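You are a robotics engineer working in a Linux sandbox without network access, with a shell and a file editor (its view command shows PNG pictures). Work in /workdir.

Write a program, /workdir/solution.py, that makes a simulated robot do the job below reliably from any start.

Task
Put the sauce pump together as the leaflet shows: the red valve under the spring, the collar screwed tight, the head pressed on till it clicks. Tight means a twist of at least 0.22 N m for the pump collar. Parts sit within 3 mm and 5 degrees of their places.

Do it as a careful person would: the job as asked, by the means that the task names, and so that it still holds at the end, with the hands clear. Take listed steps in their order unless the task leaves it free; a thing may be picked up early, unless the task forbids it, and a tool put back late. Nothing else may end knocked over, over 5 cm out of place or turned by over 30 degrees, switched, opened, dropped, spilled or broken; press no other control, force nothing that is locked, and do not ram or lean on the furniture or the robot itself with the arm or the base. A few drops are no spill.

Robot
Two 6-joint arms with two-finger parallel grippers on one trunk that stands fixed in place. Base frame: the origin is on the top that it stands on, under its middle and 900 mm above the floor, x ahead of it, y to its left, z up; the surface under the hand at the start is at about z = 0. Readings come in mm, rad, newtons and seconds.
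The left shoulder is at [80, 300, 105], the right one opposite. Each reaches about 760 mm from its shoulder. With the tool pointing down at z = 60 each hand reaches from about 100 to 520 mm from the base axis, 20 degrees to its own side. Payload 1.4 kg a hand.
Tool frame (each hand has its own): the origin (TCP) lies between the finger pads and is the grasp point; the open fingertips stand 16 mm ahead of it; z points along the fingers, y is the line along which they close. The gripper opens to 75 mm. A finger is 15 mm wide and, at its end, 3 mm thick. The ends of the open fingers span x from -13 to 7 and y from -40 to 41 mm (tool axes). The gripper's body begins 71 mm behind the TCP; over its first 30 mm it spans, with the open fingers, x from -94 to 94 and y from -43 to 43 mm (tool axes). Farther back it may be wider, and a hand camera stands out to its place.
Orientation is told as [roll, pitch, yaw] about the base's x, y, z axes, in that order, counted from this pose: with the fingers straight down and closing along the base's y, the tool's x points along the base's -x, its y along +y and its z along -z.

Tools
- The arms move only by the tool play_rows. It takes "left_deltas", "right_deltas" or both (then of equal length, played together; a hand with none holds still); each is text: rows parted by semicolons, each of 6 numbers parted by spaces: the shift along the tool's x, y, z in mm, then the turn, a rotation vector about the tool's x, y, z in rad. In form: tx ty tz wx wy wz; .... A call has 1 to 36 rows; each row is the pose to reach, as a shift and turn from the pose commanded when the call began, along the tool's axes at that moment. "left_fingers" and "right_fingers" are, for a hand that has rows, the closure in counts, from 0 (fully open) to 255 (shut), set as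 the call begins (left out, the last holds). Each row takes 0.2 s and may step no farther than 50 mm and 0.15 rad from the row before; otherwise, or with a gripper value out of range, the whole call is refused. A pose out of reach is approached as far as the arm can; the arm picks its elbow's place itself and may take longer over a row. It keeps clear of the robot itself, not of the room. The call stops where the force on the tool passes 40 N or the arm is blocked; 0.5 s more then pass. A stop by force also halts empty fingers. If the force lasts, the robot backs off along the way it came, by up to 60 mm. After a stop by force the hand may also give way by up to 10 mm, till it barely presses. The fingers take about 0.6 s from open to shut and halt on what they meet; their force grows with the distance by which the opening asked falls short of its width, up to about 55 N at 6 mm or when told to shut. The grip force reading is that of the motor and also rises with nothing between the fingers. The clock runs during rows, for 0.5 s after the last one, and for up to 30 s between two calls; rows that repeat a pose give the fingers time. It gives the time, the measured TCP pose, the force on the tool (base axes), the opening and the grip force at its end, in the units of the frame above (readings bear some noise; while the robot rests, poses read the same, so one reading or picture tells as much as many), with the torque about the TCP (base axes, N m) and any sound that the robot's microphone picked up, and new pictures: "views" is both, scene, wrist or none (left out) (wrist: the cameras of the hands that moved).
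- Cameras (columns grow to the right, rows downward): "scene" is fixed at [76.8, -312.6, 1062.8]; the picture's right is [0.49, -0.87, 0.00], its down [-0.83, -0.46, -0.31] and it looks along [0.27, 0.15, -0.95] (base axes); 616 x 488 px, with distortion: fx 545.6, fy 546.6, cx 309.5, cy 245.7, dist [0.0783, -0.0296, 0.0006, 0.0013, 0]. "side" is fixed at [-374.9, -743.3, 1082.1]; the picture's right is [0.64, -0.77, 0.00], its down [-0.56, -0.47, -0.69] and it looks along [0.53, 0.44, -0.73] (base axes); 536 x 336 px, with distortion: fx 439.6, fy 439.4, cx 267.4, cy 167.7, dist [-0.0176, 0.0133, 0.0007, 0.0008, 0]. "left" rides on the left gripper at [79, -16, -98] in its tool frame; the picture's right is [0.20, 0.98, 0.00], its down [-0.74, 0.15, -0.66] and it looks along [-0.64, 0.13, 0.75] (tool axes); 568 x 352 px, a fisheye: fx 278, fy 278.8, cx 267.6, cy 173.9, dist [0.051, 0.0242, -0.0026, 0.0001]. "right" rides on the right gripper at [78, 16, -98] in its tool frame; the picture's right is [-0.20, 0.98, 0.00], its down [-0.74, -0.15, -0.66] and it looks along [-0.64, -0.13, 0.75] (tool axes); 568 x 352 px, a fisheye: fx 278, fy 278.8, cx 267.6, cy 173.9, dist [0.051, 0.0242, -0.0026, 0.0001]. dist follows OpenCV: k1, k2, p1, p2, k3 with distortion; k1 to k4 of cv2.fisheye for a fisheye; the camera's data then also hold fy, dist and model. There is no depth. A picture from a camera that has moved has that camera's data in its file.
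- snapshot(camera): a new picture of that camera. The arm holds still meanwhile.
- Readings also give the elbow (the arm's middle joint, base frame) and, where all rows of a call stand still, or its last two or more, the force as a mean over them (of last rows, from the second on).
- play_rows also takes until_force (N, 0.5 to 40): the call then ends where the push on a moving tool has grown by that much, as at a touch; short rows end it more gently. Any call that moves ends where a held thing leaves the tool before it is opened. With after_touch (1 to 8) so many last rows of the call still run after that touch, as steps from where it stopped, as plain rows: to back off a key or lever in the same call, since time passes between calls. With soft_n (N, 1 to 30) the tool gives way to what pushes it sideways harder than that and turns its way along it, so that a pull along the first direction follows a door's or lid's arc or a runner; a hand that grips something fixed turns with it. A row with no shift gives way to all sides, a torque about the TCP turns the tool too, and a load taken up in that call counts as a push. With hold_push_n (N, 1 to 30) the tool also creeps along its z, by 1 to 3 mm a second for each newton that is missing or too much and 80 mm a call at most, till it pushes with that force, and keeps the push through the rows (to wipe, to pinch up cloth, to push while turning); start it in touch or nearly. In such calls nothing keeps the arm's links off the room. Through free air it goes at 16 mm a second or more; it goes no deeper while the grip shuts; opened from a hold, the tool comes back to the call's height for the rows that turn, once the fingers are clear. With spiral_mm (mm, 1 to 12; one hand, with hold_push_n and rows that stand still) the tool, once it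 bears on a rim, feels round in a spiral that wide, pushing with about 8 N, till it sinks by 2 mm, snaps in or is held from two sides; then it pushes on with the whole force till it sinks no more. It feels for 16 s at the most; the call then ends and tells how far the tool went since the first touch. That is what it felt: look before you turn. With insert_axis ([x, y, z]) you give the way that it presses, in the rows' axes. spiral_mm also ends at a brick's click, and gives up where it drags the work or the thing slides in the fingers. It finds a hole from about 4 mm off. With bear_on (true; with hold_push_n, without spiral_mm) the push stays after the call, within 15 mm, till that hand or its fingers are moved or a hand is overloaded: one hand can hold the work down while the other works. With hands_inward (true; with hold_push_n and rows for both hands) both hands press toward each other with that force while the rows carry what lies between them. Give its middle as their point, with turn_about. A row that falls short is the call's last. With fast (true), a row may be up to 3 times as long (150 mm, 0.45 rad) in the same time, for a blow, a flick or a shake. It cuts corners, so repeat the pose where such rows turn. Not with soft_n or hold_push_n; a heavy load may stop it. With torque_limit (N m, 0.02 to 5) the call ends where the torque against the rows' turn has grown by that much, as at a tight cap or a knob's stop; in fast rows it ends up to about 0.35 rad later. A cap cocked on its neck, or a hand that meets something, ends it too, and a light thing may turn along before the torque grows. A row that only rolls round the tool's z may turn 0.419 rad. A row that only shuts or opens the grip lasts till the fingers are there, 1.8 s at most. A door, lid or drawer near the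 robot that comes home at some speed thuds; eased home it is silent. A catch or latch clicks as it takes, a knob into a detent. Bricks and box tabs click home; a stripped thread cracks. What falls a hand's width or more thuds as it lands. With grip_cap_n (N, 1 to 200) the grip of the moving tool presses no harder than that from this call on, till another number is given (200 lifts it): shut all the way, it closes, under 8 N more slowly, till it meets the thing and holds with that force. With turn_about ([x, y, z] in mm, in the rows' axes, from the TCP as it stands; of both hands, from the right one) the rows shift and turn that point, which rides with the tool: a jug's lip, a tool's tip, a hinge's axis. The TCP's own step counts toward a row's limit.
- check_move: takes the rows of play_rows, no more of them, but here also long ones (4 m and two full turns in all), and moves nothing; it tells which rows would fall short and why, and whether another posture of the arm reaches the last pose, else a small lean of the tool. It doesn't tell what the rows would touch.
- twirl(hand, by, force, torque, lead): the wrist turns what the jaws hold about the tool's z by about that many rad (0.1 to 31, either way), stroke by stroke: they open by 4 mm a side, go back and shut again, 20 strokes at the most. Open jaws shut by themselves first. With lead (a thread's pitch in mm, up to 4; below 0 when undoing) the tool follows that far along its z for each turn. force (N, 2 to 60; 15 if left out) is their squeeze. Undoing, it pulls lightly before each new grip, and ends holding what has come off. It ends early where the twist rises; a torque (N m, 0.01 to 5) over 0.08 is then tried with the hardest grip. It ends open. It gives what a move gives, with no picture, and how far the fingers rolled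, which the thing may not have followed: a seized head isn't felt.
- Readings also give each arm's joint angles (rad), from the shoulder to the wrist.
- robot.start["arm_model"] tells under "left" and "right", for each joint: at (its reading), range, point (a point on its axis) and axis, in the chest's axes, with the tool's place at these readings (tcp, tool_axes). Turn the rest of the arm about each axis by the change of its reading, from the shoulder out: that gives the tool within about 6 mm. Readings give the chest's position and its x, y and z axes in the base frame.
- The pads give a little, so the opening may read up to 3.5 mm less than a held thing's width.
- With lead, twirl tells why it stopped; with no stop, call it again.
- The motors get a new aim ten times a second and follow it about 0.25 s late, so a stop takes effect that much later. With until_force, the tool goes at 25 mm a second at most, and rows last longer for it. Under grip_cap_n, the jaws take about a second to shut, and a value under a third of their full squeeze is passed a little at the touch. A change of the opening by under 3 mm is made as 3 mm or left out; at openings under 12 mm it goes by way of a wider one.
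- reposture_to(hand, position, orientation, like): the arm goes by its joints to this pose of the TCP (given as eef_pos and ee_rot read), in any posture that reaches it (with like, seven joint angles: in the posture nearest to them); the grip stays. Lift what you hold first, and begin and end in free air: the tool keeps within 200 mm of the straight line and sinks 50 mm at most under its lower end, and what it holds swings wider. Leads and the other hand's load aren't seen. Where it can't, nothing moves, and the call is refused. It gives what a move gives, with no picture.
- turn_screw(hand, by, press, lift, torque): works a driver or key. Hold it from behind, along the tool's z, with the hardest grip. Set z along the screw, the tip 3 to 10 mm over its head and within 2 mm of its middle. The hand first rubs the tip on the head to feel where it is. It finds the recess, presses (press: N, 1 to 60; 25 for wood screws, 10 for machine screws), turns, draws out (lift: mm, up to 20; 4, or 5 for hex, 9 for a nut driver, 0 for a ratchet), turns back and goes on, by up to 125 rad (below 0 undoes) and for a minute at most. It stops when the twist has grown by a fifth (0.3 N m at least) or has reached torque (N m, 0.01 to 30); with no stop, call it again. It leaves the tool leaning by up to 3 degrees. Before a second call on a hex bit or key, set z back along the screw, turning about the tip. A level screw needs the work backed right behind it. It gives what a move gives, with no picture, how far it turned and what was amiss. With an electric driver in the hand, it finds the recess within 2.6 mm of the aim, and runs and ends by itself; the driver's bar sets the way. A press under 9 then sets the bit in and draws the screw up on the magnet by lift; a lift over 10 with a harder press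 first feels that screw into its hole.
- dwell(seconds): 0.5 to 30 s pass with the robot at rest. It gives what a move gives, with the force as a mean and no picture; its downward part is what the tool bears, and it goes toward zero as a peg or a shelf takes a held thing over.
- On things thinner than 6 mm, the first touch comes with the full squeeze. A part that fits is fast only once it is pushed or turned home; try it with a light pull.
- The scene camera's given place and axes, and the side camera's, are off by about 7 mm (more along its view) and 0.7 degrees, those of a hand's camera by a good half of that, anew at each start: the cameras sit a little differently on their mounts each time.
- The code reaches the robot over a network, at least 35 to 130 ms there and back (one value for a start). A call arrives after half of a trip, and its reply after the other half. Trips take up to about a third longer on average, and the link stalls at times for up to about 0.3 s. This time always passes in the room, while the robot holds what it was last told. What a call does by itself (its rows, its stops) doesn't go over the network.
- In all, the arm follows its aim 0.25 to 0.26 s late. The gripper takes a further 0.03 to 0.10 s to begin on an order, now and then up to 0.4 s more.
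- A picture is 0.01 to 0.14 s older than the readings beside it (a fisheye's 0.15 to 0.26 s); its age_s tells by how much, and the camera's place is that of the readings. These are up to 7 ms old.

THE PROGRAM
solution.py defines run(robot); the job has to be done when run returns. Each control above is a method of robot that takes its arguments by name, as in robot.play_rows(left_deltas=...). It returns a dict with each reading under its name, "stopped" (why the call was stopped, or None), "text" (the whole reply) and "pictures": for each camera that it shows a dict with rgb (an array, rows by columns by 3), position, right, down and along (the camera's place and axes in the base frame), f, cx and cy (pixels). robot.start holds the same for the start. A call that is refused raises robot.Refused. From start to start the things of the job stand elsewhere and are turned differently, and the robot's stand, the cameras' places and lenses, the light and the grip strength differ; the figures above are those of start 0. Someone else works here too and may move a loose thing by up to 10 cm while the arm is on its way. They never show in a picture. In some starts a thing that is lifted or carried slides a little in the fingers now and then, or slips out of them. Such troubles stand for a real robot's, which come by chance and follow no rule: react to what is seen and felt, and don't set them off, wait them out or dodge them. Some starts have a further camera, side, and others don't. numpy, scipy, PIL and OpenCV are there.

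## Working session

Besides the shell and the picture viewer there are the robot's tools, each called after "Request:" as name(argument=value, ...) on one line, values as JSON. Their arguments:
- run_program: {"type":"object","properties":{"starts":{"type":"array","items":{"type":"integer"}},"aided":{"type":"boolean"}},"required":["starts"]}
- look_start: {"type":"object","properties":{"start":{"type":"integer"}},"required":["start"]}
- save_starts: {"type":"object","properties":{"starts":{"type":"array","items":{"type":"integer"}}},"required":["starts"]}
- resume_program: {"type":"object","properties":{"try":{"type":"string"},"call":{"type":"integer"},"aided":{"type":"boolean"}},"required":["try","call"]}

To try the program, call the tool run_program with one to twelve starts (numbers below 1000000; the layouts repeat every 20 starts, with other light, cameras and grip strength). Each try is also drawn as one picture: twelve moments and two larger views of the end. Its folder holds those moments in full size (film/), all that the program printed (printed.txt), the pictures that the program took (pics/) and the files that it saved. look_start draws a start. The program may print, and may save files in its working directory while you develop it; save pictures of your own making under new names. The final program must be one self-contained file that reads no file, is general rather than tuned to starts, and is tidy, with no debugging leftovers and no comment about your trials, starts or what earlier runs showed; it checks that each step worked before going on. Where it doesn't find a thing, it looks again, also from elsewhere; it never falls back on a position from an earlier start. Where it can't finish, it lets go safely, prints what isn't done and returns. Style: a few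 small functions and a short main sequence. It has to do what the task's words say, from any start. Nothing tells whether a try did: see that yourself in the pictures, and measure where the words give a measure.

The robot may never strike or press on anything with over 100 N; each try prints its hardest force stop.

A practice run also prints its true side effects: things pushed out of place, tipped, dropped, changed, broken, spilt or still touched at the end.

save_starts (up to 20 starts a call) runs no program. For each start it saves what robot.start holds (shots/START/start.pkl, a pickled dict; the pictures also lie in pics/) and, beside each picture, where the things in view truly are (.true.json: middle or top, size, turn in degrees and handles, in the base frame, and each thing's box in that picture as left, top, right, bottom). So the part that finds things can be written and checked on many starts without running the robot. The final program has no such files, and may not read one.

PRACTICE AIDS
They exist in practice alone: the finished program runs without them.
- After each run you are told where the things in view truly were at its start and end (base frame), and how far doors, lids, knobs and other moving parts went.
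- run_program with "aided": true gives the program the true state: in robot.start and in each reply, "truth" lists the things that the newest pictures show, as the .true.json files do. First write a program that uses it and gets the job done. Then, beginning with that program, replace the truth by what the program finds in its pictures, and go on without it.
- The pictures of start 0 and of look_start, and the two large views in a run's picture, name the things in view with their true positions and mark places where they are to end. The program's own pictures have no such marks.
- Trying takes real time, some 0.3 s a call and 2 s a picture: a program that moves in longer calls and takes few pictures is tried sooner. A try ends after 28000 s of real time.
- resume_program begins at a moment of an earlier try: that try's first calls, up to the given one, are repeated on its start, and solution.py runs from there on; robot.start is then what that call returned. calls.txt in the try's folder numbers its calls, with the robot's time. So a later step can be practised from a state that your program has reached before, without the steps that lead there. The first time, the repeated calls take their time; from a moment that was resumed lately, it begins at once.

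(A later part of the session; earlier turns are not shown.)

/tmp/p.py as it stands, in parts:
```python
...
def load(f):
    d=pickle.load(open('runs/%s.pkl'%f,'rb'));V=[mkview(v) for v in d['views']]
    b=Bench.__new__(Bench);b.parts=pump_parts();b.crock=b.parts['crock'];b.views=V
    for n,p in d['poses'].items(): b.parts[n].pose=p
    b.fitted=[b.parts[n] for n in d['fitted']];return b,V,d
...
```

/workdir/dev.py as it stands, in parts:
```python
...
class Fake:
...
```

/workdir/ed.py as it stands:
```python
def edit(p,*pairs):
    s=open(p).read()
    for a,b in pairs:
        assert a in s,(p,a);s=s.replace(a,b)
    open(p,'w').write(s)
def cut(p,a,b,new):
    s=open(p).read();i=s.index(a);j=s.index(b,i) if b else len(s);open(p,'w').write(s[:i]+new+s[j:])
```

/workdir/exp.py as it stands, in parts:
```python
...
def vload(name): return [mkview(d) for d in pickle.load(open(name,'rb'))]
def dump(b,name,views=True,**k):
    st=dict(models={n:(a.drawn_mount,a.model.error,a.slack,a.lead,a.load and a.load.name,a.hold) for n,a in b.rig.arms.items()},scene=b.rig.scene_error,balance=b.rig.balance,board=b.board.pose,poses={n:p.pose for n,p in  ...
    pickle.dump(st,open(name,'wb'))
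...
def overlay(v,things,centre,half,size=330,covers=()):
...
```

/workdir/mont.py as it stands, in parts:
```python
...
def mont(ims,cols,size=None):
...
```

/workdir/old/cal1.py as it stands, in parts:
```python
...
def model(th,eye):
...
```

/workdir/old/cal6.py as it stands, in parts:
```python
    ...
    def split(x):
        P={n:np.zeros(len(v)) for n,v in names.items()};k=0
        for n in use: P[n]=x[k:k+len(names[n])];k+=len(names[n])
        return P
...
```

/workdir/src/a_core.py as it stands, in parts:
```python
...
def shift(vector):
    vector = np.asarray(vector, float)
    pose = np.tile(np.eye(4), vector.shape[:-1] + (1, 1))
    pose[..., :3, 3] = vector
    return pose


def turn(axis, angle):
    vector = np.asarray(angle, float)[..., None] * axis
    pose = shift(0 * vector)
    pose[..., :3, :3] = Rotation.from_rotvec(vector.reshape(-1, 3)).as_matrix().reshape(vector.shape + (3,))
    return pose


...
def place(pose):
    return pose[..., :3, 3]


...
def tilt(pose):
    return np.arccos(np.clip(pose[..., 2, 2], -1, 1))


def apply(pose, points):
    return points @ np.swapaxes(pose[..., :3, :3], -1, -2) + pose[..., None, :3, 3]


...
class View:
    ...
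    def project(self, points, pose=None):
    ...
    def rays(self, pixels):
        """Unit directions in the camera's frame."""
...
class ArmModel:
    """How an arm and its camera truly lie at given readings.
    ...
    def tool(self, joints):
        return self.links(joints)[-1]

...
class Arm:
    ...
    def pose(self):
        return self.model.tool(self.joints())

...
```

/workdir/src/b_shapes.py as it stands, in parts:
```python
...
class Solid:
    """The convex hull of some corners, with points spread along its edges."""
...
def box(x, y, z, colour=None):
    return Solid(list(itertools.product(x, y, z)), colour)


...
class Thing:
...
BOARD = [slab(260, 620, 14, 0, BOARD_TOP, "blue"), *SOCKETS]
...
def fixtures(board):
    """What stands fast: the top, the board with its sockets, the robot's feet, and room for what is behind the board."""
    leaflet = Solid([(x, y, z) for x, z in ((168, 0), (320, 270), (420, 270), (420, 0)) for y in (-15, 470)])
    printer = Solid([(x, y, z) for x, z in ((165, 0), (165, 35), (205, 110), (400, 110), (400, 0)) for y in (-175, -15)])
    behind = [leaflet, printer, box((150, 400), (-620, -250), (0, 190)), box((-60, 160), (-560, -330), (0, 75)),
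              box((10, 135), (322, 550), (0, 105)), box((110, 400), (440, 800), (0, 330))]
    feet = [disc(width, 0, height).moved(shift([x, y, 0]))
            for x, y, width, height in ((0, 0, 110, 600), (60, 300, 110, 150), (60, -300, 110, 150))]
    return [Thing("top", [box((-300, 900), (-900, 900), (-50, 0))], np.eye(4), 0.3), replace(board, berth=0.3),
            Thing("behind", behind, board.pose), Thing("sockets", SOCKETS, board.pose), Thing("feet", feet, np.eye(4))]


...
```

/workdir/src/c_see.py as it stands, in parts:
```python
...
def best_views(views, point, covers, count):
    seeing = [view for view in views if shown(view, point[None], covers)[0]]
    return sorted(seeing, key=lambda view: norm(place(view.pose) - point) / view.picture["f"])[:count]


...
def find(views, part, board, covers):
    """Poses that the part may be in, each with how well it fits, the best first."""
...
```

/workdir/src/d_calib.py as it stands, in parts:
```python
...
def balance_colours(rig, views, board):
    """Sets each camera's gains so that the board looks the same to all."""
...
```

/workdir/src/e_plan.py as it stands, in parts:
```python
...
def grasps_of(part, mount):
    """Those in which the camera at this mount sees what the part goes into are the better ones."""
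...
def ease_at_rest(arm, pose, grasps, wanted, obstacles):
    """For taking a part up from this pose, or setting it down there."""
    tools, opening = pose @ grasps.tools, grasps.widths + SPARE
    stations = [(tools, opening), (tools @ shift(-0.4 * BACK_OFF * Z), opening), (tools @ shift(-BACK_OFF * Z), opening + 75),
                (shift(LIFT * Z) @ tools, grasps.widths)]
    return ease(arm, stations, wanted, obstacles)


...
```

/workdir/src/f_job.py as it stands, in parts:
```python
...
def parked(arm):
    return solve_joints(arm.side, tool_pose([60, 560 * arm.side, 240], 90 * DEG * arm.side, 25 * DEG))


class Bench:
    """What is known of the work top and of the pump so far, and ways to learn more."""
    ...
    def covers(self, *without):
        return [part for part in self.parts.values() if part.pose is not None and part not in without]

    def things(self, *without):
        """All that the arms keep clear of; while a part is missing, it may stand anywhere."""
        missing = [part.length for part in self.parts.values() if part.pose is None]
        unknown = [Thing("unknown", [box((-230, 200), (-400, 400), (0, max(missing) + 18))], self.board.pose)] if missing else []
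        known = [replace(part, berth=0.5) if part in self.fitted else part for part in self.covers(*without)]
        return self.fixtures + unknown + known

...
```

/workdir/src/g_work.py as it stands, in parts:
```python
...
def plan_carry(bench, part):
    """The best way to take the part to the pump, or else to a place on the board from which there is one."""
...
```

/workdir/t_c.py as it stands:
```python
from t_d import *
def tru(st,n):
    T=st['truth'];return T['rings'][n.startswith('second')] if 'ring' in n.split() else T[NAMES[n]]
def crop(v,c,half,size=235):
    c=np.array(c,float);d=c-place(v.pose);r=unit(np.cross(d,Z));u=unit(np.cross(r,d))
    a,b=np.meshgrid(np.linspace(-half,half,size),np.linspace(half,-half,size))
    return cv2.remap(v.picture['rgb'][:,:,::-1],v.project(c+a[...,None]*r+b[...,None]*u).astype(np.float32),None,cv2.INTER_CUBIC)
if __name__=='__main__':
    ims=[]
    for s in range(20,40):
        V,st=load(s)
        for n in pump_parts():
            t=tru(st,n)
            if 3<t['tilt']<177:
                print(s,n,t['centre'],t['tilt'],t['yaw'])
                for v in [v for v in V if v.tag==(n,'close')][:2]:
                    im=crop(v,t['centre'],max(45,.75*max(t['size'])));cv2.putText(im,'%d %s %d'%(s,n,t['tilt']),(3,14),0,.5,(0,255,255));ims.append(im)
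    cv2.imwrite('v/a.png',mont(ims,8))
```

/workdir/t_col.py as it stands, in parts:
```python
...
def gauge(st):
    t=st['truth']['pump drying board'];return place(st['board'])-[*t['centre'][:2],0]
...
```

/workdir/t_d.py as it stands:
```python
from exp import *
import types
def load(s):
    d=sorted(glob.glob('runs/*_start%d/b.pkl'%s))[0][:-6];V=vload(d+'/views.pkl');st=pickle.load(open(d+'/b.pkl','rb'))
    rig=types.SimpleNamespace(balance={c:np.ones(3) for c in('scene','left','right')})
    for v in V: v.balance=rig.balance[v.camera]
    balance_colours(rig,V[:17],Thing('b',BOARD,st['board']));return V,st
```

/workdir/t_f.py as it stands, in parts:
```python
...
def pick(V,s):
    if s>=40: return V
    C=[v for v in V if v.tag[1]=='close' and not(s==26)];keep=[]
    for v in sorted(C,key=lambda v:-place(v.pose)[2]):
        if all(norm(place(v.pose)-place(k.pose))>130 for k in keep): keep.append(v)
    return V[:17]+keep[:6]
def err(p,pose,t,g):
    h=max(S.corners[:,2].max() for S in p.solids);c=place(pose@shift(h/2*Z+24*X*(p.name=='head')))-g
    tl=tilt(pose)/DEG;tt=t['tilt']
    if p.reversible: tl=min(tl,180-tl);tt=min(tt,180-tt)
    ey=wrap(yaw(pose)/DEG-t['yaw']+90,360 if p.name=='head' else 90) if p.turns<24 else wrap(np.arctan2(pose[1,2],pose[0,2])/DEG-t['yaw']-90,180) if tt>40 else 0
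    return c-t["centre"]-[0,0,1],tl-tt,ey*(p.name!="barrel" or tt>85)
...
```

```bash
cd /workdir; grep -n "def load" -A14 t_c.py; cat > t_p.py <<'EOF'
# offline: find all parts in stored views of 20..39 (cached), then plan all carries
from t_col import *
from t_f import pick,err
from multiprocessing import Pool
ORDER=['crock','lid','barrel','collar','head','first ring','second ring','valve','spring']
def bench_of(s):
    V,st=load(s);b=Bench(Fake(pickle.load(open('shots/%d/start.pkl'%(s%20),'rb'))));b.board=Thing('board',BOARD,st['board']);b.fixtures=fixtures(b.board)
    for n,a in b.rig.arms.items():
        m=st['models'][n];a.drawn_mount=m[0];a.model=ArmModel(a.side,m[0],m[1]);a.read_joints=parked(a)
    f='v/poses%d.pkl'%s
    if not os.path.exists(f):
        V=pick(V,s);b.parts['plunger'].pose=b.board.pose@shift(PLUNGER_SOCKET);sc={}
        for n in ORDER:
            r=find(V,b.parts[n],b.board,b.covers());b.parts[n].pose,sc[n]=r[0]
        pickle.dump(({n:p.pose for n,p in b.parts.items()},sc),open(f,'wb'))
    P,sc=pickle.load(open(f,'rb'))
    for n,p in P.items(): b.parts[n].pose=p
    g=gauge(st);bad=[]
    for n in ORDER:
        p=b.parts[n];e=min((err(p,p.pose,t,g) for t in(st['truth']['rings'] if 'ring' in n.split() else [tru(st,n)])),key=lambda e:norm(e[0]))
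        if norm(e[0])>6 or abs(e[1])>8: bad.append('%s(%.2f) %.0fmm %.0fdeg'%(n,sc[n],norm(e[0]),e[1]))
    return b,bad
def one(s):
    b,bad=bench_of(s);out=[]
    for p in list(b.parts.values())[1:]:
        t0=time.process_time();txt=''
        try:
            for k in range(3):
                c,ok=plan_carry(b,p);txt+='%s%.0f/%.0f%s'%(c.arm.name[0],c.score,np.arccos(-c.tool[2,2])/DEG,'' if ok else '>')
                if ok: break
                p.pose=c.end
        except Trouble as e: txt+='FAIL t%.0f'%(tilt(p.pose)/DEG)
        out.append('%s %s%s'%(p.name[:3],txt,' (%.0fs)'%(time.process_time()-t0) if time.process_time()-t0>6 else ''));p.pose=b.crock.pose@shift(p.seat*Z);b.fitted.append(p)
    print(s,'; '.join(out),bad or '',flush=True)
if __name__=='__main__': Pool(2).map(one,eval(sys.argv[1]),1)
EOF
time python t_p.py "range(20,40)" 2>&1 | tail -40
```

```text
Still running in the background as job /tmp/bash_jobs.1000/ab5dd80f868b (pid 8796).
```

```bash
cd /workdir; cat /tmp/bash_jobs.1000/ab5dd80f868b/stdout; ls v/poses*; uptime
```

```text
v/poses20.pkl
v/poses21.pkl
v/poses22.pkl
v/poses23.pkl
v/poses24.pkl
v/poses25.pkl
v/poses26.pkl
v/poses27.pkl
v/poses28.pkl
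v/poses29.pkl
v/poses30.pkl
v/poses31.pkl
v/poses32.pkl
v/poses33.pkl
v/poses34.pkl
v/poses35.pkl
v/poses36.pkl
v/poses37.pkl
v/poses38.pkl
 16:25:33 up 14:42,  0 users,  load average: 1.66, 1.66, 0.93
```

```bash
cd /workdir; cat /tmp/bash_jobs.1000/ab5dd80f868b/stdout | tail -24
```

```text
21 lid r15/25; bar l10/45; val r12/35; spr l11/45; plu r15/25; col r15/35; fir r13/25; sec r9/85; hea r15/35 
20 lid r15/25; bar r12/25; val FAIL t0; spr r12/35; plu r15/35; col r15/35; fir r12/35; sec r14/35; hea r16/15>r14/45 ['head(0.21) 35mm 0deg']
22 lid l15/25; bar l13/25; val l13/25; spr l12/35; plu r16/25; col l15/35; fir r13/25; sec r10/55; hea r14/45 
23 lid r15/25; bar r12/35; val l12/35; spr FAIL t90; plu r15/35; col r15/35; fir r9/45; sec r15/35; hea r16/15>r14/45 
24 lid r15/25; bar l9/75; val r12/25; spr r12/25; plu r15/35; col r15/35; fir r13/35; sec r15/35; hea r16/15>r14/45 ['barrel(0.31) 10mm 1deg']
25 lid r15/25; bar r12/25; val r11/45; spr r13/25; plu r15/25; col r15/35; fir r13/35; sec r15/35; hea FAIL t36 ['head(0.32) 2mm 9deg']
26 lid r15/25; bar r13/25; val r13/25; spr r13/25; plu r15/25; col r15/35; fir r13/25; sec r14/35; hea r15/35 
27 lid l15/25; bar l13/25; val l13/25; spr r11/35; plu l15/35; col r15/35; fir l11/45; sec l14/35; hea r16/15>l8/45 
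28 lid r15/25; bar FAIL t90; val l11/45; spr r13/25; plu r15/25; col r15/35; fir r10/25; sec FAIL t90; hea r16/15>r12/35 
29 lid l15/25; bar l10/65; val r13/25; spr r12/25; plu r15/25; col r14/45; fir r13/25; sec r8/55; hea r16/15>r14/35 
30 lid l15/25; bar FAIL t90; val l12/25; spr r13/25; plu r15/25; col r15/35; fir r13/25; sec l13/45; hea FAIL t38 
32 lid l14/35; bar r11/25; val l10/35; spr FAIL t90; plu l13/45; col l14/45; fir l12/45; sec l14/45; hea r15/25>l12/45 
31 lid l15/25; bar r13/25; val l12/35; spr FAIL t90; plu r16/25; col l15/35; fir r13/25; sec l15/35; hea r16/15>r15/35 
33 lid r15/25; bar l13/25; val l13/25; spr r13/25; plu r15/25; col l15/35; fir l13/25; sec FAIL t90; hea r14/35 
34 lid r15/25; bar r12/35; val r9/15; spr r12/25; plu r15/35; col r15/35; fir r12/35; sec r12/65; hea r15/35 ['second ring(0.31) 4mm -8deg']
35 lid l15/25; bar l13/25; val l13/25; spr l12/25; plu l15/35; col l15/35; fir l12/45; sec r9/55; hea l14/45>r11/35 
36 lid r15/25; bar FAIL t80; val r12/35; spr FAIL t91; plu r15/25; col r15/35; fir r7/35; sec r14/35; hea FAIL t24 ['spring(0.32) 212mm 89deg']
37 lid l13/25; bar l12/25; val l12/25; spr r12/35; plu l15/35; col l15/35; fir r13/35; sec r14/35; hea r14/35 
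38 lid l15/25; bar l12/25; val l13/25; spr l12/25; plu l15/25; col l15/35; fir FAIL t0; sec l15/35; hea r16/15>r15/35 
39 lid l15/25; bar l14/25; val l13/25; spr r11/45; plu l15/25; col l15/35; fir l13/25; sec l14/35; hea r15/35 
```

```bash
cd /workdir; cat > t_q.py <<'EOF'
from t_p import *
def show(s,n):
    b,_=bench_of(s);V,st=load(s);p=b.parts[n];c=place(p.pose@shift(p.middle));v=best_views(V,c,b.covers(p),1)[0]
    im=overlay(v,[p],c,75,300);L=inv(b.board.pose)@p.pose
    cv2.putText(im,'%d %s'%(s,n),(3,14),0,.5,(0,0,255),1);print(s,n,'centre on board',place(L@shift(p.middle)).round(),'axis',L[:3,2].round(2),'x',L[:3,0].round(2),'board',place(b.board.pose).round());return im
C=eval(sys.argv[1]);cv2.imwrite('v/a.jpg',mont([show(*c) for c in C],5))
EOF
python t_q.py "[(20,'valve'),(23,'spring'),(31,'spring'),(32,'spring'),(25,'head'),(30,'head'),(36,'head'),(28,'barrel'),(30,'barrel'),(36,'barrel'),(28,'second ring'),(33,'second ring'),(38,'first ring'),(24,'barrel'),(29,'barrel')]"
```

```text
20 valve centre on board [166. 238.   8.] axis [-0.  0.  1.] x [1. 0. 0.] board [ 284. -170.   -0.]
23 spring centre on board [ 154. -208.   12.] axis [ 1.   -0.01  0.  ] x [ 0.  0. -1.] board [ 335. -121.   -0.]
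31 spring centre on board [  29. -357.   11.] axis [0.02 1.   0.  ] x [-0.05  0.   -1.  ] board [334. -72.  -0.]
32 spring centre on board [167.  39.   9.] axis [-0.99  0.11 -0.  ] x [ 0.    0.01 -1.  ] board [333. -70.  -0.]
25 head centre on board [ 147. -100.   18.] axis [ 0.59 -0.01  0.81] x [-0.38 -0.88  0.27] board [ 333. -224.   -0.]
30 head centre on board [  51. -327.   20.] axis [ 0.05 -0.61  0.79] x [ 0.96 -0.18 -0.2 ] board [284. -70.  -0.]
36 head centre on board [ 134. -267.   26.] axis [ 0.4  -0.06  0.91] x [ 0.87 -0.3  -0.4 ] board [ 320. -231.   -0.]
28 barrel centre on board [163.  -8.  17.] axis [ 0.92 -0.39  0.  ] x [-0.05 -0.12 -0.99] board [ 335. -221.   -0.]
30 barrel centre on board [162. -18.  16.] axis [ 1.   -0.09  0.  ] x [ 0.    0.01 -1.  ] board [284. -70.  -0.]
36 barrel centre on board [161. 260.  17.] axis [ 0.98 -0.01  0.17] x [ 0.17 -0.14 -0.98] board [ 320. -231.   -0.]
28 second ring centre on board [ 148. -297.   11.] axis [0.99 0.16 0.  ] x [ 0.   -0.02 -1.  ] board [ 335. -221.   -0.]
33 second ring centre on board [150.  68.  11.] axis [0.99 0.12 0.  ] x [ 0.   -0.01 -1.  ] board [334.  19.  -0.]
38 first ring centre on board [ 109. -306.   18.] axis [-0. -0.  1.] x [ 1.   -0.02  0.  ] board [335. 123.  -0.]
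24 barrel centre on board [149. 248.  20.] axis [0.9  0.01 0.44] x [ 0.44 -0.   -0.9 ] board [ 327. -134.   -0.]
29 barrel centre on board [155.  67.  30.] axis [0.72 0.   0.69] x [ 0.69 -0.   -0.72] board [334. -66.  -0.]
```

View /workdir/v/a.jpg

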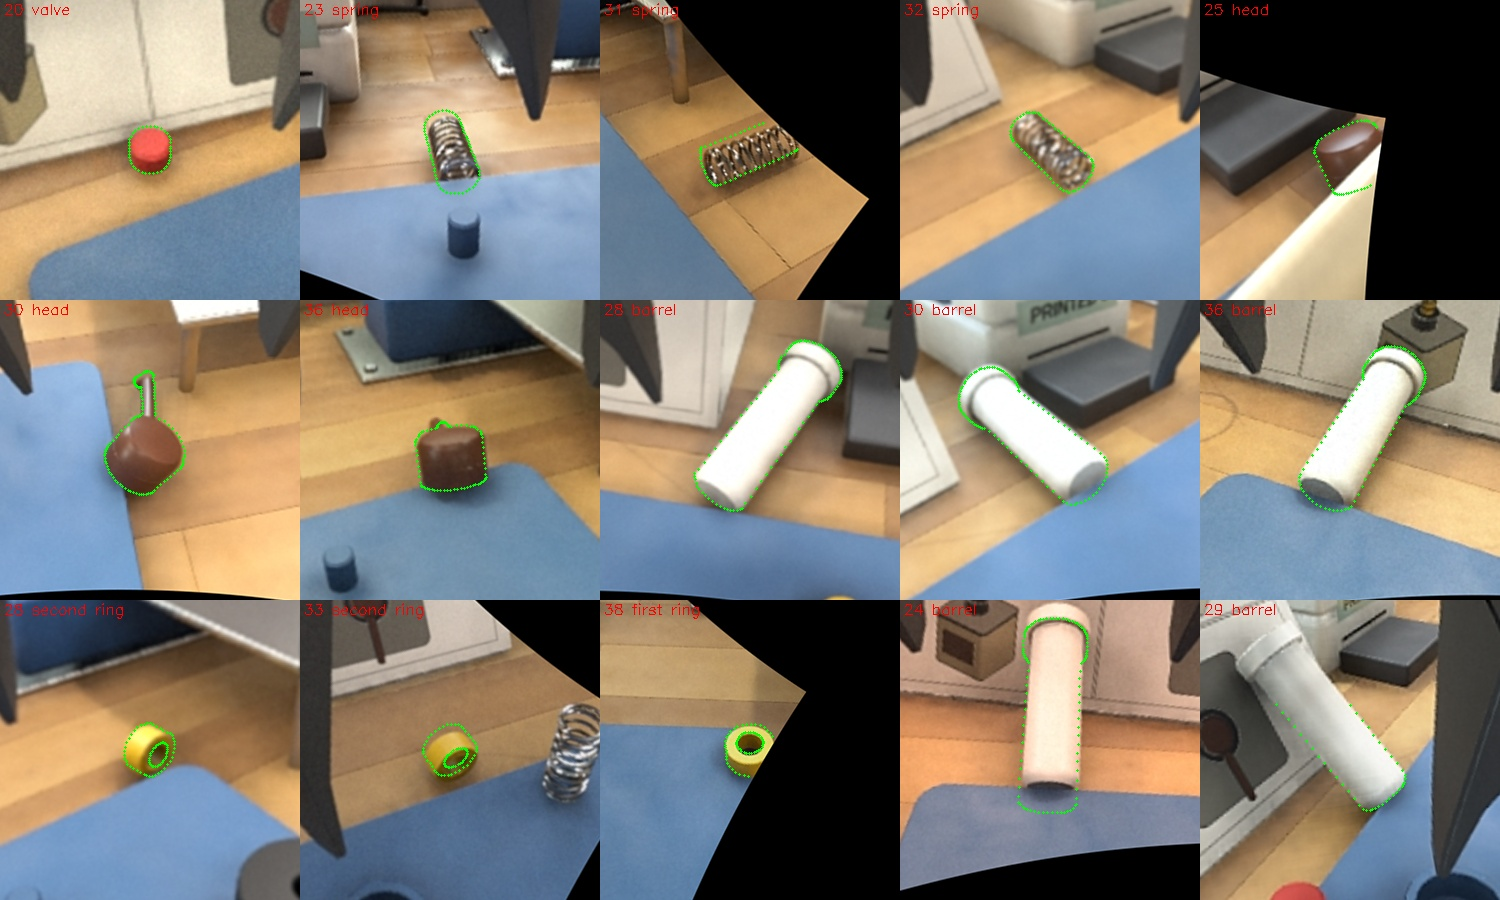

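```bash
cd /workdir; cat > t_r.py <<'EOF'
import pickle,json,glob,numpy as np
rows={}
for s in range(20):
    T={}
    for f in glob.glob('shots/%d/**/*.true.json'%s,recursive=True):
        d=json.load(open(f));d=d if isinstance(d,list) else d.get('things',d)
        for t in d: T[t['name']]=t
    b=np.array(T['pump drying board']['centre'])
    for n,t in T.items():
        if n.startswith('pump') or n in('sauce crock','crock lid','foot valve','return spring','portion ring') or 'centre' not in t: continue
        rows.setdefault(n,[]).append((*(np.array(t['centre'])-b)[:2],t.get('yaw') or 0,*(t.get('size') or [0,0,0])))
for n,r in rows.items():
    r=np.array(r);print(n,len(r),'x',r[:,0].min(),r[:,0].max(),'y',r[:,1].min(),r[:,1].max(),'yaw',r[:,2].min(),r[:,2].max(),r[0,3:])
print(np.array(rows['sauce pump leaflet'])[:,:3].tolist())
EOF
python t_r.py; cat > t_d.py <<'EOF'
from t_p import *
def diag(s,n):
    b,_=bench_of(s)
    for p in list(b.parts.values())[1:]:
        if p.name==n: break
        p.pose=b.crock.pose@shift(p.seat*Z);b.fitted.append(p)
    g=grasps_of(p,b.arms[0].model.mount);w=np.isfinite(g.merits);out={}
    def cnt(th): return sum(np.isfinite(ease_at_rest(a,p.pose,g,w,th)).sum() for a in b.arms)
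    T=b.things(p);out['all']=cnt(T);out['reach']=cnt([]);base=[t for t in T if t.name in('top','board')];out['top+board']=nb=cnt(base)
    for t in T:
        if t not in base and norm(place(t.pose)-place(p.pose))<(900 if t.name in('behind','sockets','feet') else 200):
            c=cnt(base+[t])
            if c<nb: out[t.name]=c
    print(s,n,{k:int(v) for k,v in out.items()},flush=True)
if __name__=='__main__': Pool(2).starmap(diag,eval(sys.argv[1]),1)
EOF
python t_d.py "[(20,'valve'),(23,'spring'),(31,'spring'),(32,'spring'),(25,'head'),(30,'head'),(36,'head'),(28,'barrel'),(30,'barrel'),(36,'barrel'),(28,'second ring'),(33,'second ring'),(38,'first ring')]"
```

```text
Traceback (most recent call last):
  File "/workdir/t_r.py", line 8, in <module>
    b=np.array(T['pump drying board']['centre'])
               ~^^^^^^^^^^^^^^^^^^^^^
KeyError: 'pump drying board'
Traceback (most recent call last):
  File "/workdir/t_d.py", line 15, in <module>
    if __name__=='__main__': Pool(2).starmap(diag,eval(sys.argv[1]),1)
                                                       ^^^
NameError: name 'sys' is not defined. Did you forget to import 'sys'?
```

```bash
cd /workdir; head -20 t_c.py; ls *.py; ls shots/0 shots/0/pics; ls __pycache__
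```

```text
from t_d import *
def tru(st,n):
    T=st['truth'];return T['rings'][n.startswith('second')] if 'ring' in n.split() else T[NAMES[n]]
def crop(v,c,half,size=235):
    c=np.array(c,float);d=c-place(v.pose);r=unit(np.cross(d,Z));u=unit(np.cross(r,d))
    a,b=np.meshgrid(np.linspace(-half,half,size),np.linspace(half,-half,size))
    return cv2.remap(v.picture['rgb'][:,:,::-1],v.project(c+a[...,None]*r+b[...,None]*u).astype(np.float32),None,cv2.INTER_CUBIC)
if __name__=='__main__':
    ims=[]
    for s in range(20,40):
        V,st=load(s)
        for n in pump_parts():
            t=tru(st,n)
            if 3<t['tilt']<177:
                print(s,n,t['centre'],t['tilt'],t['yaw'])
                for v in [v for v in V if v.tag==(n,'close')][:2]:
                    im=crop(v,t['centre'],max(45,.75*max(t['size'])));cv2.putText(im,'%d %s %d'%(s,n,t['tilt']),(3,14),0,.5,(0,255,255));ims.append(im)
    cv2.imwrite('v/a.png',mont(ims,8))
dev.py
ed.py
exp.py
fit0.py
lib0.py
mont.py
p1.py
plot.py
solution.py
t_a.py
t_c.py
t_cal.py
t_cal2.py
t_coil.py
t_col.py
t_col2.py
t_col3.py
t_cr.py
t_d.py
t_dim.py
t_e.py
t_f.py
t_fix.py
t_free.py
t_j.py
t_k.py
t_l.py
t_lab.py
t_lab2.py
t_m.py
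t_p.py
t_plan.py
t_prof.py
t_q.py
t_r.py
t_reg.py
t_s.py
t_show.py
t_v.py
tbl.py
shots/0:
pics
start.pkl

shots/0/pics:
000_left.json
000_left.png
000_left.true.json
000_right.json
000_right.png
000_right.true.json
000_scene.json
000_scene.png
000_scene.true.json
000_side.json
000_side.png
000_side.true.json
dev.cpython-313.pyc
exp.cpython-313.pyc
lib0.cpython-313.pyc
mont.cpython-313.pyc
```

```bash
cd /workdir; mv t_d.py t_diag.py; grep -l "def load" *.py old/* -r; python - <<'EOF'
import pickle,json
for f in('runs/026_start30','runs/030_start40'):
    st=pickle.load(open(f+'/b.pkl','rb'));V=pickle.load(open(f+'/views.pkl','rb'));print(st.keys(),len(V),V[0].keys(),[len(m) for m in st['models'].values()],[len(m[1]) for m in st['models'].values()])
d=json.load(open('shots/0/pics/000_scene.true.json'));print(type(d),str(d)[:400])
EOF
ls v/*.pkl | head -40; cat tbl.py | head -20
```

```text
t_cr.py
t_s.py
old/cal6.py
dict_keys(['models', 'scene', 'board', 'poses', 'fitted', 'truth', 'n']) 35 dict_keys(['camera', 'picture', 'pose', 'joints', 'hands', 'maps', 'tag']) [3, 3] [16, 16]
dict_keys(['models', 'scene', 'board', 'poses', 'fitted', 'truth', 'n']) 24 dict_keys(['camera', 'picture', 'pose', 'joints', 'hands', 'maps', 'linear']) [3, 3] [16, 16]
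<class 'dict'> {'time_s': 0.0, 'things': [{'name': 'sauce crock', 'centre': [231.0, -177.0, 62.0], 'size': [112.0, 112.0, 100.0], 'yaw': 142.0, 'tilt': 0, 'foot_top_z': [12.0, 112.0], 'box': [250, 262, 321, 348]}, {'name': 'crock lid', 'centre': [196.0, 52.0, 25.0], 'size': [114.0, 114.0, 26.0], 'yaw': -110.0, 'tilt': 0, 'foot_top_z': [12.0, 38.0], 'box': [143, 234, 221, 309]}, {'name': 'pump barrel', 'centre': 
v/col.pkl
v/col3.pkl
v/find.pkl
v/poses20.pkl
v/poses21.pkl
v/poses22.pkl
v/poses23.pkl
v/poses24.pkl
v/poses25.pkl
v/poses26.pkl
v/poses27.pkl
v/poses28.pkl
v/poses29.pkl
v/poses30.pkl
v/poses31.pkl
v/poses32.pkl
v/poses33.pkl
v/poses34.pkl
v/poses35.pkl
v/poses36.pkl
v/poses37.pkl
v/poses38.pkl
v/poses39.pkl
import json,pickle,sys
for s in range(20):
    th={}
    for c in ['scene']:
        T=json.load(open(f'shots/{s}/pics/000_{c}.true.json'))['things']
    st=pickle.load(open(f'shots/{s}/start.pkl','rb'))
    print('---',s,list(st['pictures']),st['pictures']['scene']['position'],st['pictures']['scene']['rgb'].shape,st['pictures']['scene']['f'],st['left_eef_pos'],st['right_eef_pos'],st['chest position'])
    for t in T:
        print('   ',t['name'],t['centre'],t.get('size'),t.get('yaw'),t.get('tilt'),t.get('foot_top_z'), '' if 'box' in t else 'HID')
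```

```bash
cd /workdir; cat > t_d.py <<'EOF'
from exp import *
def load(s):
    d=glob.glob('/workdir/runs/0[23][056]_start%d'%s);d=[x for x in d if x[14:17] in('025','026','030')][0]
    st=pickle.load(open(d+'/b.pkl','rb'));V=vload(d+'/views.pkl');rig=type('R',(),dict(balance={c:np.ones(3) for c in('scene','left','right')}))
    for v in V: v.balance=rig.balance[v.camera];v.maps={};v.__dict__.pop('linear',0)
    balance_colours(rig,V[:17],Thing('board',BOARD,st['board']));return V,st
EOF
sed -i "s/d.get('things',d)/d['things']/; s#shots/%d/\*\*/#shots/%d/pics/#" t_r.py; sed -i "s/    b=np.array(T\['pump drying board'\]\['centre'\])/    if 'pump drying board' not in T: continue\n    b=np.array(T['pump drying board']['centre'])/" t_r.py; python t_r.py; python t_diag.py "[(20,'valve'),(23,'spring'),(31,'spring'),(32,'spring'),(25,'head'),(30,'head'),(36,'head'),(28,'barrel'),(30,'barrel'),(36,'barrel'),(28,'second ring'),(33,'second ring'),(38,'first ring')]"
```

```text
cup of grounds 10 x 24.0 48.0 y 496.0 512.0 yaw -90.0 -90.0 [60. 57. 65.]
roasted bean jar 12 x 57.0 88.0 y 366.0 382.0 yaw -90.0 -89.0 [ 80.  80. 100.]
print key 10 x 247.0 271.0 y -144.0 -128.0 yaw 0.0 0.0 [0. 0. 0.]
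label printer 6 x 264.0 288.0 y -100.0 -88.0 yaw -90.0 -90.0 [130. 200. 101.]
label printer cover 1 x 326.0 326.0 y -100.0 -100.0 yaw 0.0 0.0 [0. 0. 0.]
probe thermometer 9 x -97.0 -73.0 y 459.0 475.0 yaw -100.0 -100.0 [215.  32.  18.]
sauce pump leaflet 6 x 268.0 301.0 y 198.0 255.0 yaw -93.0 -83.0 [420. 193. 265.]
sample pouch 2 x -33.0 -15.0 y -622.0 -618.0 yaw 0.0 0.0 [0. 0. 0.]
sealer jaw 2 x 287.0 305.0 y -428.0 -424.0 yaw 0.0 0.0 [0. 0. 0.]
[[268.0, 227.0, -87.0], [280.0, 228.0, -93.0], [291.0, 255.0, -83.0], [301.0, 243.0, -83.0], [284.0, 224.0, -88.0], [284.0, 198.0, -91.0]]
23 spring {'all': 0, 'reach': 34, 'top+board': 4, 'behind': 0}
31 spring {'all': 0, 'reach': 231, 'top+board': 22, 'behind': 0}
32 spring {'all': 0, 'reach': 341, 'top+board': 0}
20 valve {'all': 0, 'reach': 634, 'top+board': 210, 'behind': 0, 'sockets': 205}
25 head {'all': 0, 'reach': 47, 'top+board': 12, 'behind': 1, 'crock': 7, 'lid': 7, 'barrel': 7, 'valve': 9, 'spring': 8, 'plunger': 8, 'collar': 7, 'first ring': 9}
30 head {'all': 0, 'reach': 181, 'top+board': 49, 'behind': 0}
36 head {'all': 0, 'reach': 130, 'top+board': 63, 'behind': 0}
28 barrel {'all': 0, 'reach': 81, 'top+board': 19, 'behind': 0, 'crock': 14, 'lid': 14}
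30 barrel {'all': 0, 'reach': 130, 'top+board': 22, 'behind': 0}
36 barrel {'all': 0, 'reach': 134, 'top+board': 50, 'behind': 0}
28 second ring {'all': 0, 'reach': 61, 'top+board': 6, 'behind': 0}
33 second ring {'all': 0, 'reach': 102, 'top+board': 6, 'behind': 2, 'crock': 3}
38 first ring {'all': 0, 'reach': 600, 'top+board': 247, 'behind': 0, 'second ring': 237}
```

```bash
cd /workdir; cat > t_fix2.py <<'EOF'
from t_p import *
def wire(v,things,im,k):
    for t in things:
        for s in t.solids:
            P=np.vstack([s.points+f*s.along for f in np.linspace(-.5,.4,4)]);P=apply(t.pose,P);ok=((P-place(v.pose))@v.pose[:3,2])>30
            for x,y in v.project(P[ok])*k: 
                if 0<=x<im.shape[1] and 0<=y<im.shape[0]: cv2.circle(im,(int(x),int(y)),1,(0,255,0),-1)
def show(s,pt,n=1):
    V,st=load(s);bd=Thing('board',BOARD,st['board']);c=place(bd.pose@shift(pt));out=[]
    W=[v for v in V if v.camera!='scene' and abs(v.project(c[None])[0]-[268,170]).max()<110]
    for v in sorted(W,key=lambda v:norm(place(v.pose)-c))[:n]:
        k=1.3;im=cv2.resize(v.picture['rgb'][:,:,::-1],None,fx=k,fy=k,interpolation=cv2.INTER_CUBIC);wire(v,[t for t in fixtures(bd) if t.name=='behind'],im,k);im=np.ascontiguousarray(im[::-1,::-1]);cv2.putText(im,str(s),(5,20),0,.7,(0,0,255),2);out.append(im)
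    return out
if __name__=='__main__': cv2.imwrite('v/a.jpg',mont(sum([show(*c) for c in eval(sys.argv[1])],[]),2))
EOF
python t_fix2.py "[(31,[80,-350,20]),(38,[110,-330,20]),(30,[80,-350,20]),(23,[170,-200,20]),(28,[170,-30,20]),(36,[170,-270,20])]"
```

```text
(no output)
```

View /workdir/v/a.jpg

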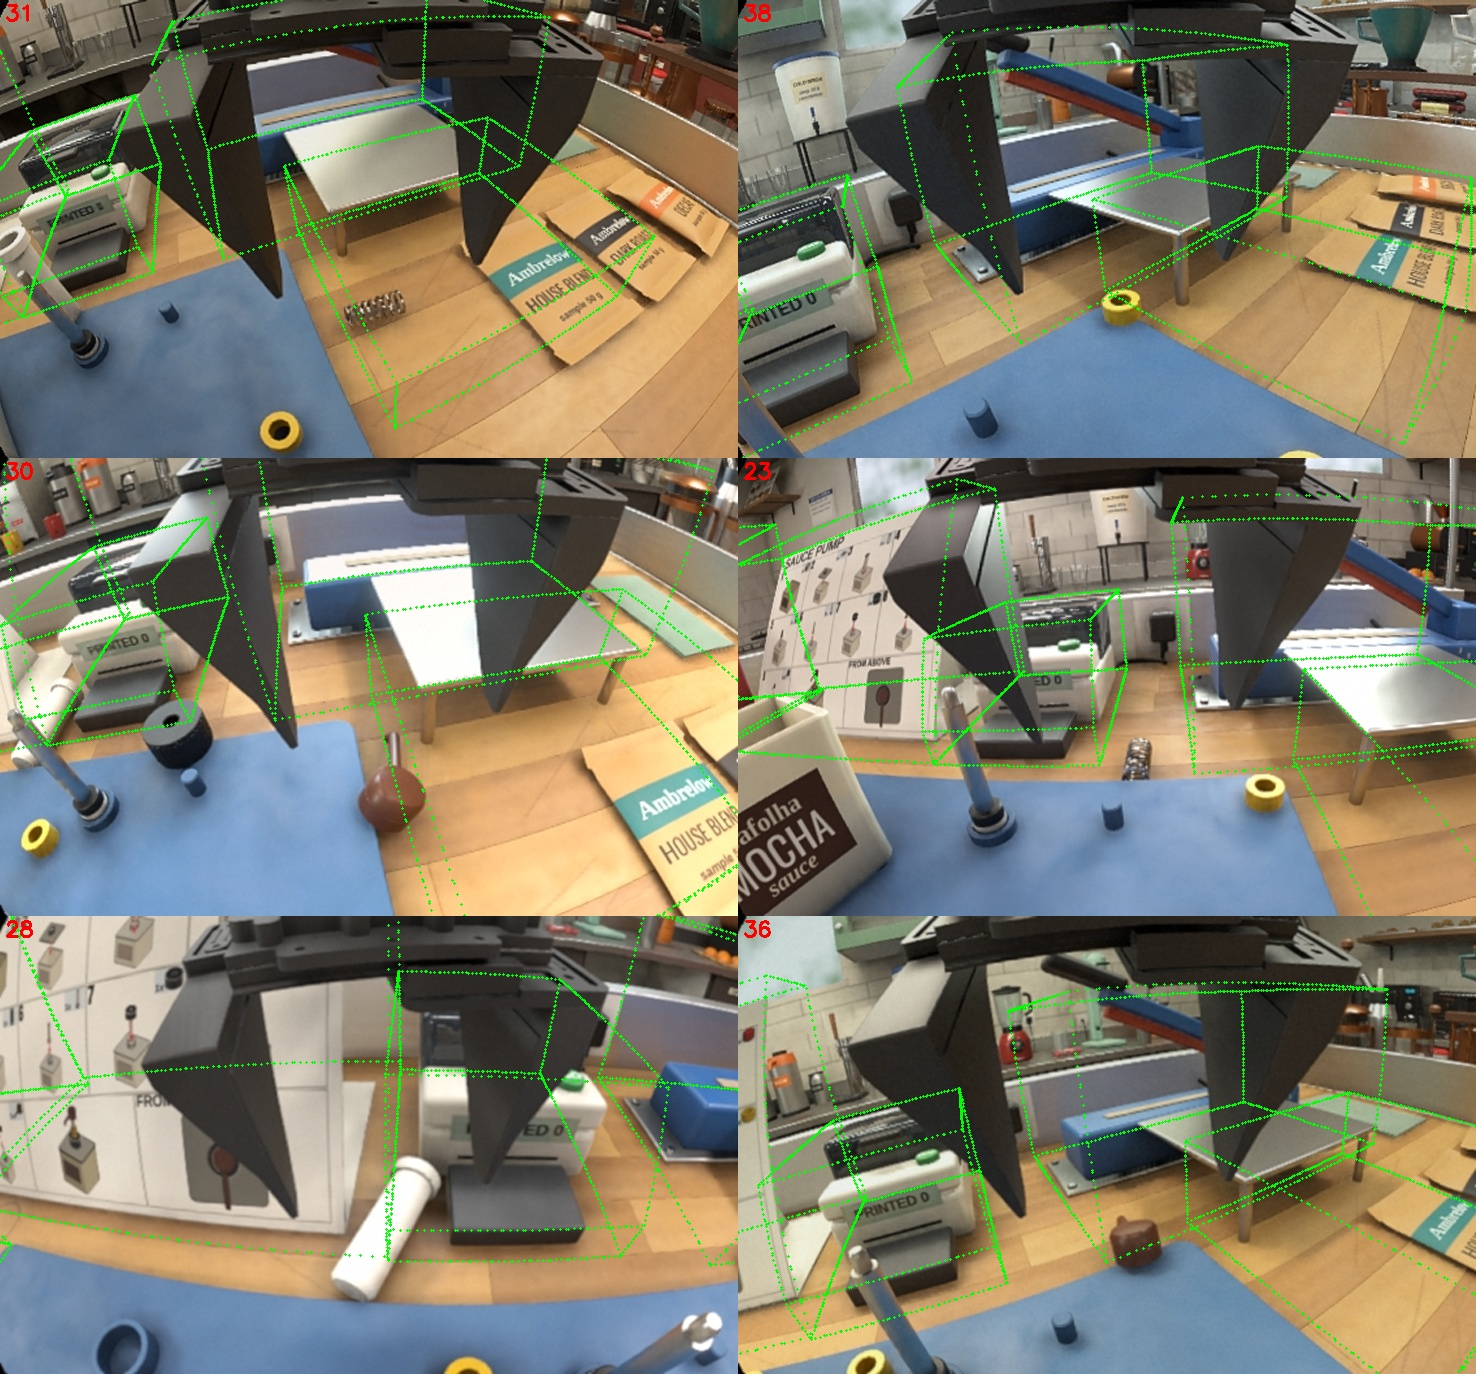

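```bash
cd /workdir; cat > t_fix3.py <<'EOF'
from t_p import *
def view(s,pt):
    V,st=load(s);bd=Thing('board',BOARD,st['board']);c=place(bd.pose@shift(pt))
    W=[v for v in V if v.camera!='scene' and abs(v.project(c[None])[0]-[268,170]).max()<110]
    T=st['truth'];g=[(np.subtract(T[n]['centre'],T['pump drying board']['centre'])[:2]-m).tolist() for n,m in(('label printer',(276,-94)),('roasted bean jar',(72,374))) if n in T];print(s,'group',g)
    return min(W,key=lambda v:norm(place(v.pose)-c)),bd
def ray(v,bd,px,off):
    x,y=px[0]-off[0],px[1]-off[1];u=np.array([(737-x)/1.3,(457-y)/1.3]);M=inv(bd.pose)@v.pose;return place(M),M[:3,:3]@v.rays([u])[0]
def at(v,bd,px,off,z=0): o,d=ray(v,bd,px,off);return (o+d*(z-o[2])/d[2]).round()
def above(v,bd,px,off,p):
    o,d=ray(v,bd,px,off);t=((p-o)[:2]@d[:2])/(d[:2]@d[:2]);return (o+t*d).round()
v,bd=view(30,[80,-350,20]);o=(0,458);f=at(v,bd,(427,742),o);c=above(v,bd,(417,685),o,f);print('leg',f,'leg2',at(v,bd,(605,703),o),'corner',c,'rear',at(v,bd,(370,578),o,c[2]),'far corner',at(v,bd,(640,652),o,c[2]),'plate',at(v,bd,(290,642),o),'pouch',at(v,bd,(583,745),o),at(v,bd,(690,865),o))
v,bd=view(23,[170,-200,20]);o=(738,458);f=at(v,bd,(1356,803),o);c=above(v,bd,(1352,730),o,f);print('leg',f,'corner',c,'rear',at(v,bd,(1285,655),o,c[2]),'plate',at(v,bd,(1195,712),o));f=at(v,bd,(1068,757),o);print('tray',f,above(v,bd,(1070,738),o,f),at(v,bd,(968,760),o),'printer',at(v,bd,(1110,735),o))
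v,bd=view(28,[170,-30,20]);o=(0,916);f=at(v,bd,(452,1243),o);print('tray',f,above(v,bd,(447,1215),o,f),at(v,bd,(580,1243),o),'leaflet',at(v,bd,(345,1232),o));f=at(v,bd,(425,1185),o);print('printer',f,above(v,bd,(422,1085),o,f),at(v,bd,(600,1172),o),'plate',at(v,bd,(670,1165),o))
v,bd=view(38,[110,-330,20]);o=(738,0);f=at(v,bd,(1183,303),o);c=above(v,bd,(1180,233),o,f);print('leg',f,'corner',c,'plate',at(v,bd,(975,283),o),'tray',at(v,bd,(858,395),o),'pouch',at(v,bd,(1305,262),o))
v,bd=view(31,[80,-350,20]);o=(0,0);f=at(v,bd,(341,255),o);c=above(v,bd,(331,212),o,f);print('leg',f,'corner',c,'tray',at(v,bd,(120,275),o),'pouch',at(v,bd,(463,245),o),at(v,bd,(558,365),o))
v,bd=view(36,[170,-270,20]);o=(738,916);f=at(v,bd,(1243,1242),o);c=above(v,bd,(1240,1180),o,f);print('leg',f,'corner',c,'plate',at(v,bd,(1062,1188),o),'tray',at(v,bd,(955,1285),o),at(v,bd,(855,1305),o))
import json
for s in range(20,40):
    T=load(s)[1]['truth'];b=np.array(T['pump drying board']['centre']);t=T.get('sauce pump leaflet')
    if t:
        c=np.array(t['centre'])-b;a=(t['yaw']+90)*DEG;P=[c[:2]+turn(Z,a)[:2,:2]@[-96.5,y] for y in(-210,210)];print(s,np.round(P).tolist(),end=' ')
print();print({n:(np.subtract(t['centre'],b).tolist(),t.get('size')) for n,t in T.items() if n!='rings' and not n.startswith('pump')})
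EOF
python t_fix3.py
```

```text
30 group [[-1.0, -6.0], [3.0, -4.0]]
leg [ 100. -360.    0.] leg2 [ 100. -521.    0.] corner [ 102. -352.   54.] rear [ 265. -351.   54.] far corner [  97. -532.   54.] plate [ 258. -263.    0.] pouch [  66. -473.    0.] [ -44. -492.    0.]
23 group [[-1.0, -6.0], [3.0, -4.0]]
leg [ 101. -358.    0.] corner [ 108. -346.   53.] rear [ 257. -350.   53.] plate [ 252. -259.    0.]
tray [ 177. -146.    0.] [ 179. -151.   18.] [172. -50.   0.] printer [ 213. -178.    0.]
28 group [[-1.0, -6.0], [3.0, -4.0]]
tray [179. -57.   0.] [180. -51.  29.] [ 176. -147.   -0.] leaflet [185.  15.   0.]
printer [230. -40.   0.] [230. -35.  87.] [ 244. -188.    0.] plate [ 253. -267.    0.]
38 group [[-1.0, 1.0], [3.0, 3.0]]
leg [ 101. -355.    0.] corner [ 101. -355.   55.] plate [ 258. -256.    0.] tray [ 175. -139.    0.] pouch [  56. -466.    0.]
31 group [[-1.0, -6.0], [3.0, -4.0]]
leg [ 103. -357.    0.] corner [ 104. -354.   52.] tray [ 176. -137.    0.] pouch [  62. -467.    0.] [ -80. -460.   -0.]
36 group [[12.0, 4.0], [16.0, 6.0]]
leg [ 109. -349.    0.] corner [ 113. -345.   55.] plate [ 285. -257.    0.] tray [ 181. -135.    0.] [191. -49.   0.]
20 [[164.0, 70.0], [200.0, 489.0]] 21 [[183.0, 12.0], [161.0, 432.0]] 22 [[207.0, 51.0], [185.0, 471.0]] 23 [[206.0, 8.0], [235.0, 427.0]] 24 [[186.0, 69.0], [222.0, 488.0]] 25 [[165.0, 25.0], [224.0, 441.0]] 26 [[176.0, -9.0], [191.0, 411.0]] 27 [[166.0, 1.0], [166.0, 421.0]] 28 [[180.0, 15.0], [187.0, 435.0]] 29 [[173.0, 23.0], [195.0, 443.0]] 30 [[181.0, 24.0], [152.0, 443.0]] 31 [[221.0, 35.0], [170.0, 452.0]] 32 [[231.0, 23.0], [180.0, 440.0]] 33 [[224.0, -4.0], [217.0, 416.0]] 34 [[188.0, 44.0], [173.0, 464.0]] 35 [[192.0, 39.0], [251.0, 455.0]] 36 [[221.0, 20.0], [214.0, 440.0]] 37 [[176.0, 50.0],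 [176.0, 470.0]] 38 [[195.0, 11.0], [180.0, 431.0]] 39 [[184.0, -10.0], [191.0, 410.0]] 
{'sauce crock': ([-92.0, -93.0, 48.0], [112.0, 112.0, 100.0]), 'crock lid': ([-126.0, 223.0, 11.0], [114.0, 114.0, 26.0]), 'foot valve': ([-7.0, 286.0, 6.0], [21.0, 21.0, 16.0]), 'return spring': ([119.0, -265.0, 21.0], [20.0, 20.0, 46.0]), 'portion ring': ([108.0, -77.0, 4.0], [24.0, 24.0, 12.0]), 'sample pouch': ([-33.0, -507.0, -8.0], None), 'roasted bean jar': ([57.0, 373.0, 36.0], [80.0, 80.0, 100.0]), 'sauce pump leaflet': ([284.0, 198.0, 119.0], [420.0, 193.0, 265.0]), 'sealer jaw': ([287.0, -428.0, 146.0], None), 'sealer timer dial': ([235.0, -572.0, 19.0], None), 'probe thermometer': ([-104.0, 466.0, -5.0], [215.0, 32.0, 18.0]), 'print key': ([240.0, -137.0, 65.0], None), 'cup of grounds': ([17.0, 503.0, 19.0], [60.0, 57.0, 65.0]), 'teal t-shirt': ([-255.0, 757.0, 18.0], None), 'bench brush': ([-103.0, 693.0, -7.0], [170.0, 32.0, 14.0]), 'label printer cover': ([308.0, -97.0, 77.0], None), 'label printer': ([257.0, -97.0, 37.0], [130.0, 200.0, 101.0])}
```

```bash
cd /workdir; cat > p1.py <<'EOF'
from ed import *
cut('src/b_shapes.py','    leaflet = Solid(','    feet = [','''    leaflet = Solid([(x, y, z) for x, z in ((190, 0), (335, 270), (420, 270), (420, 0)) for y in (0, 490)])
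    printer = [box((175, 260), (-150, -45), (0, 28)), box((208, 400), (-195, -20), (0, 115))]
    sealer = [box((97, 400), (-545, -345), (0, 58)), box((240, 400), (-620, -245), (0, 230))]
    behind = [leaflet, *printer, *sealer, box((15, 130), (325, 550), (0, 105)), box((110, 400), (440, 800), (0, 330))]
''')
edit('src/b_shapes.py',('''box((-300, 900), (-900, 900), (-50, 0))], np.eye(4), 0.3), replace(board, berth=0.3),
            Thing("behind", behind, board.pose),''','''box((-300, 900), (-900, 900), (-50, -1.5))], np.eye(4), 0.3),
            Thing("board", BOARD[:1], shift(-Z) @ board.pose, 0.3), Thing("behind", behind, board.pose, 0.7),
           '''))
EOF
PYTHONPATH=. python p1.py; sed -n '/^def fixtures/,/^@data/p' src/b_shapes.py; time python t_p.py "[20,23,25,28,30,31,32,33,36,38]"
```

```text
def fixtures(board):
    """What stands fast: the top, the board with its sockets, the robot's feet, and room for what is behind the board."""
    leaflet = Solid([(x, y, z) for x, z in ((190, 0), (335, 270), (420, 270), (420, 0)) for y in (0, 490)])
    printer = [box((175, 260), (-150, -45), (0, 28)), box((208, 400), (-195, -20), (0, 115))]
    sealer = [box((97, 400), (-545, -345), (0, 58)), box((240, 400), (-620, -245), (0, 230))]
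    behind = [leaflet, *printer, *sealer, box((15, 130), (325, 550), (0, 105)), box((110, 400), (440, 800), (0, 330))]
    feet = [disc(width, 0, height).moved(shift([x, y, 0]))
            for x, y, width, height in ((0, 0, 110, 600), (60, 300, 110, 150), (60, -300, 110, 150))]
    return [Thing("top", [box((-300, 900), (-900, 900), (-50, -1.5))], np.eye(4), 0.3),
            Thing("board", BOARD[:1], shift(-Z) @ board.pose, 0.3), Thing("behind", behind, board.pose, 0.7),
            Thing("sockets", SOCKETS, board.pose), Thing("feet", feet, np.eye(4))]


@dataclass
20 lid r15/25; bar r12/25; val l12/35; spr r12/35; plu r15/35; col r15/35; fir r12/35; sec r15/35; hea r16/15>r13/45 ['head(0.21) 35mm 0deg']
23 lid r15/25; bar r12/35; val l12/35; spr r10/65>r9/65; plu r15/35; col r15/35; fir r13/35; sec r15/35; hea r16/15>r15/35 
25 lid r15/25; bar r12/25; val r11/45; spr r13/25; plu r15/25; col r15/35; fir r13/35; sec r15/35; hea FAIL t36 ['head(0.32) 2mm 9deg']
28 lid r15/25; bar FAIL t90; val l11/45; spr r13/25; plu r15/25; col r15/35; fir r10/25; sec r10/105>l12/65; hea r16/25>r15/35 
30 lid l15/25; bar FAIL t90; val l12/25; spr r13/25; plu r15/25; col r15/35; fir r13/25; sec l14/45; hea r15/25>r14/35 
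31 lid l15/25; bar r13/25; val l13/25; spr r9/75; plu r16/25; col l15/35; fir r13/25; sec l15/35; hea r16/15>r15/35 
32 lid l14/35; bar r11/25; val l12/35; spr r9/75>l9/95; plu l13/45; col l14/45; fir l12/45; sec l14/45; hea r16/15>l12/45 
33 lid r15/25; bar l13/25; val l13/25; spr r13/25; plu r15/25; col l15/35; fir l13/25; sec l6/95; hea r14/35 
36 lid r15/25; bar l5/95; val r12/35; spr FAIL t91; plu r15/25; col r15/35; fir r7/35; sec r15/25; hea r15/35 ['spring(0.32) 212mm 89deg']
38 lid l15/25; bar l12/25; val l13/25; spr l12/25; plu l15/25; col l15/35; fir r13/35; sec l15/35; hea r16/15>r15/35 
real	0m50.323s
user	1m28.153s
sys	0m4.455s
```

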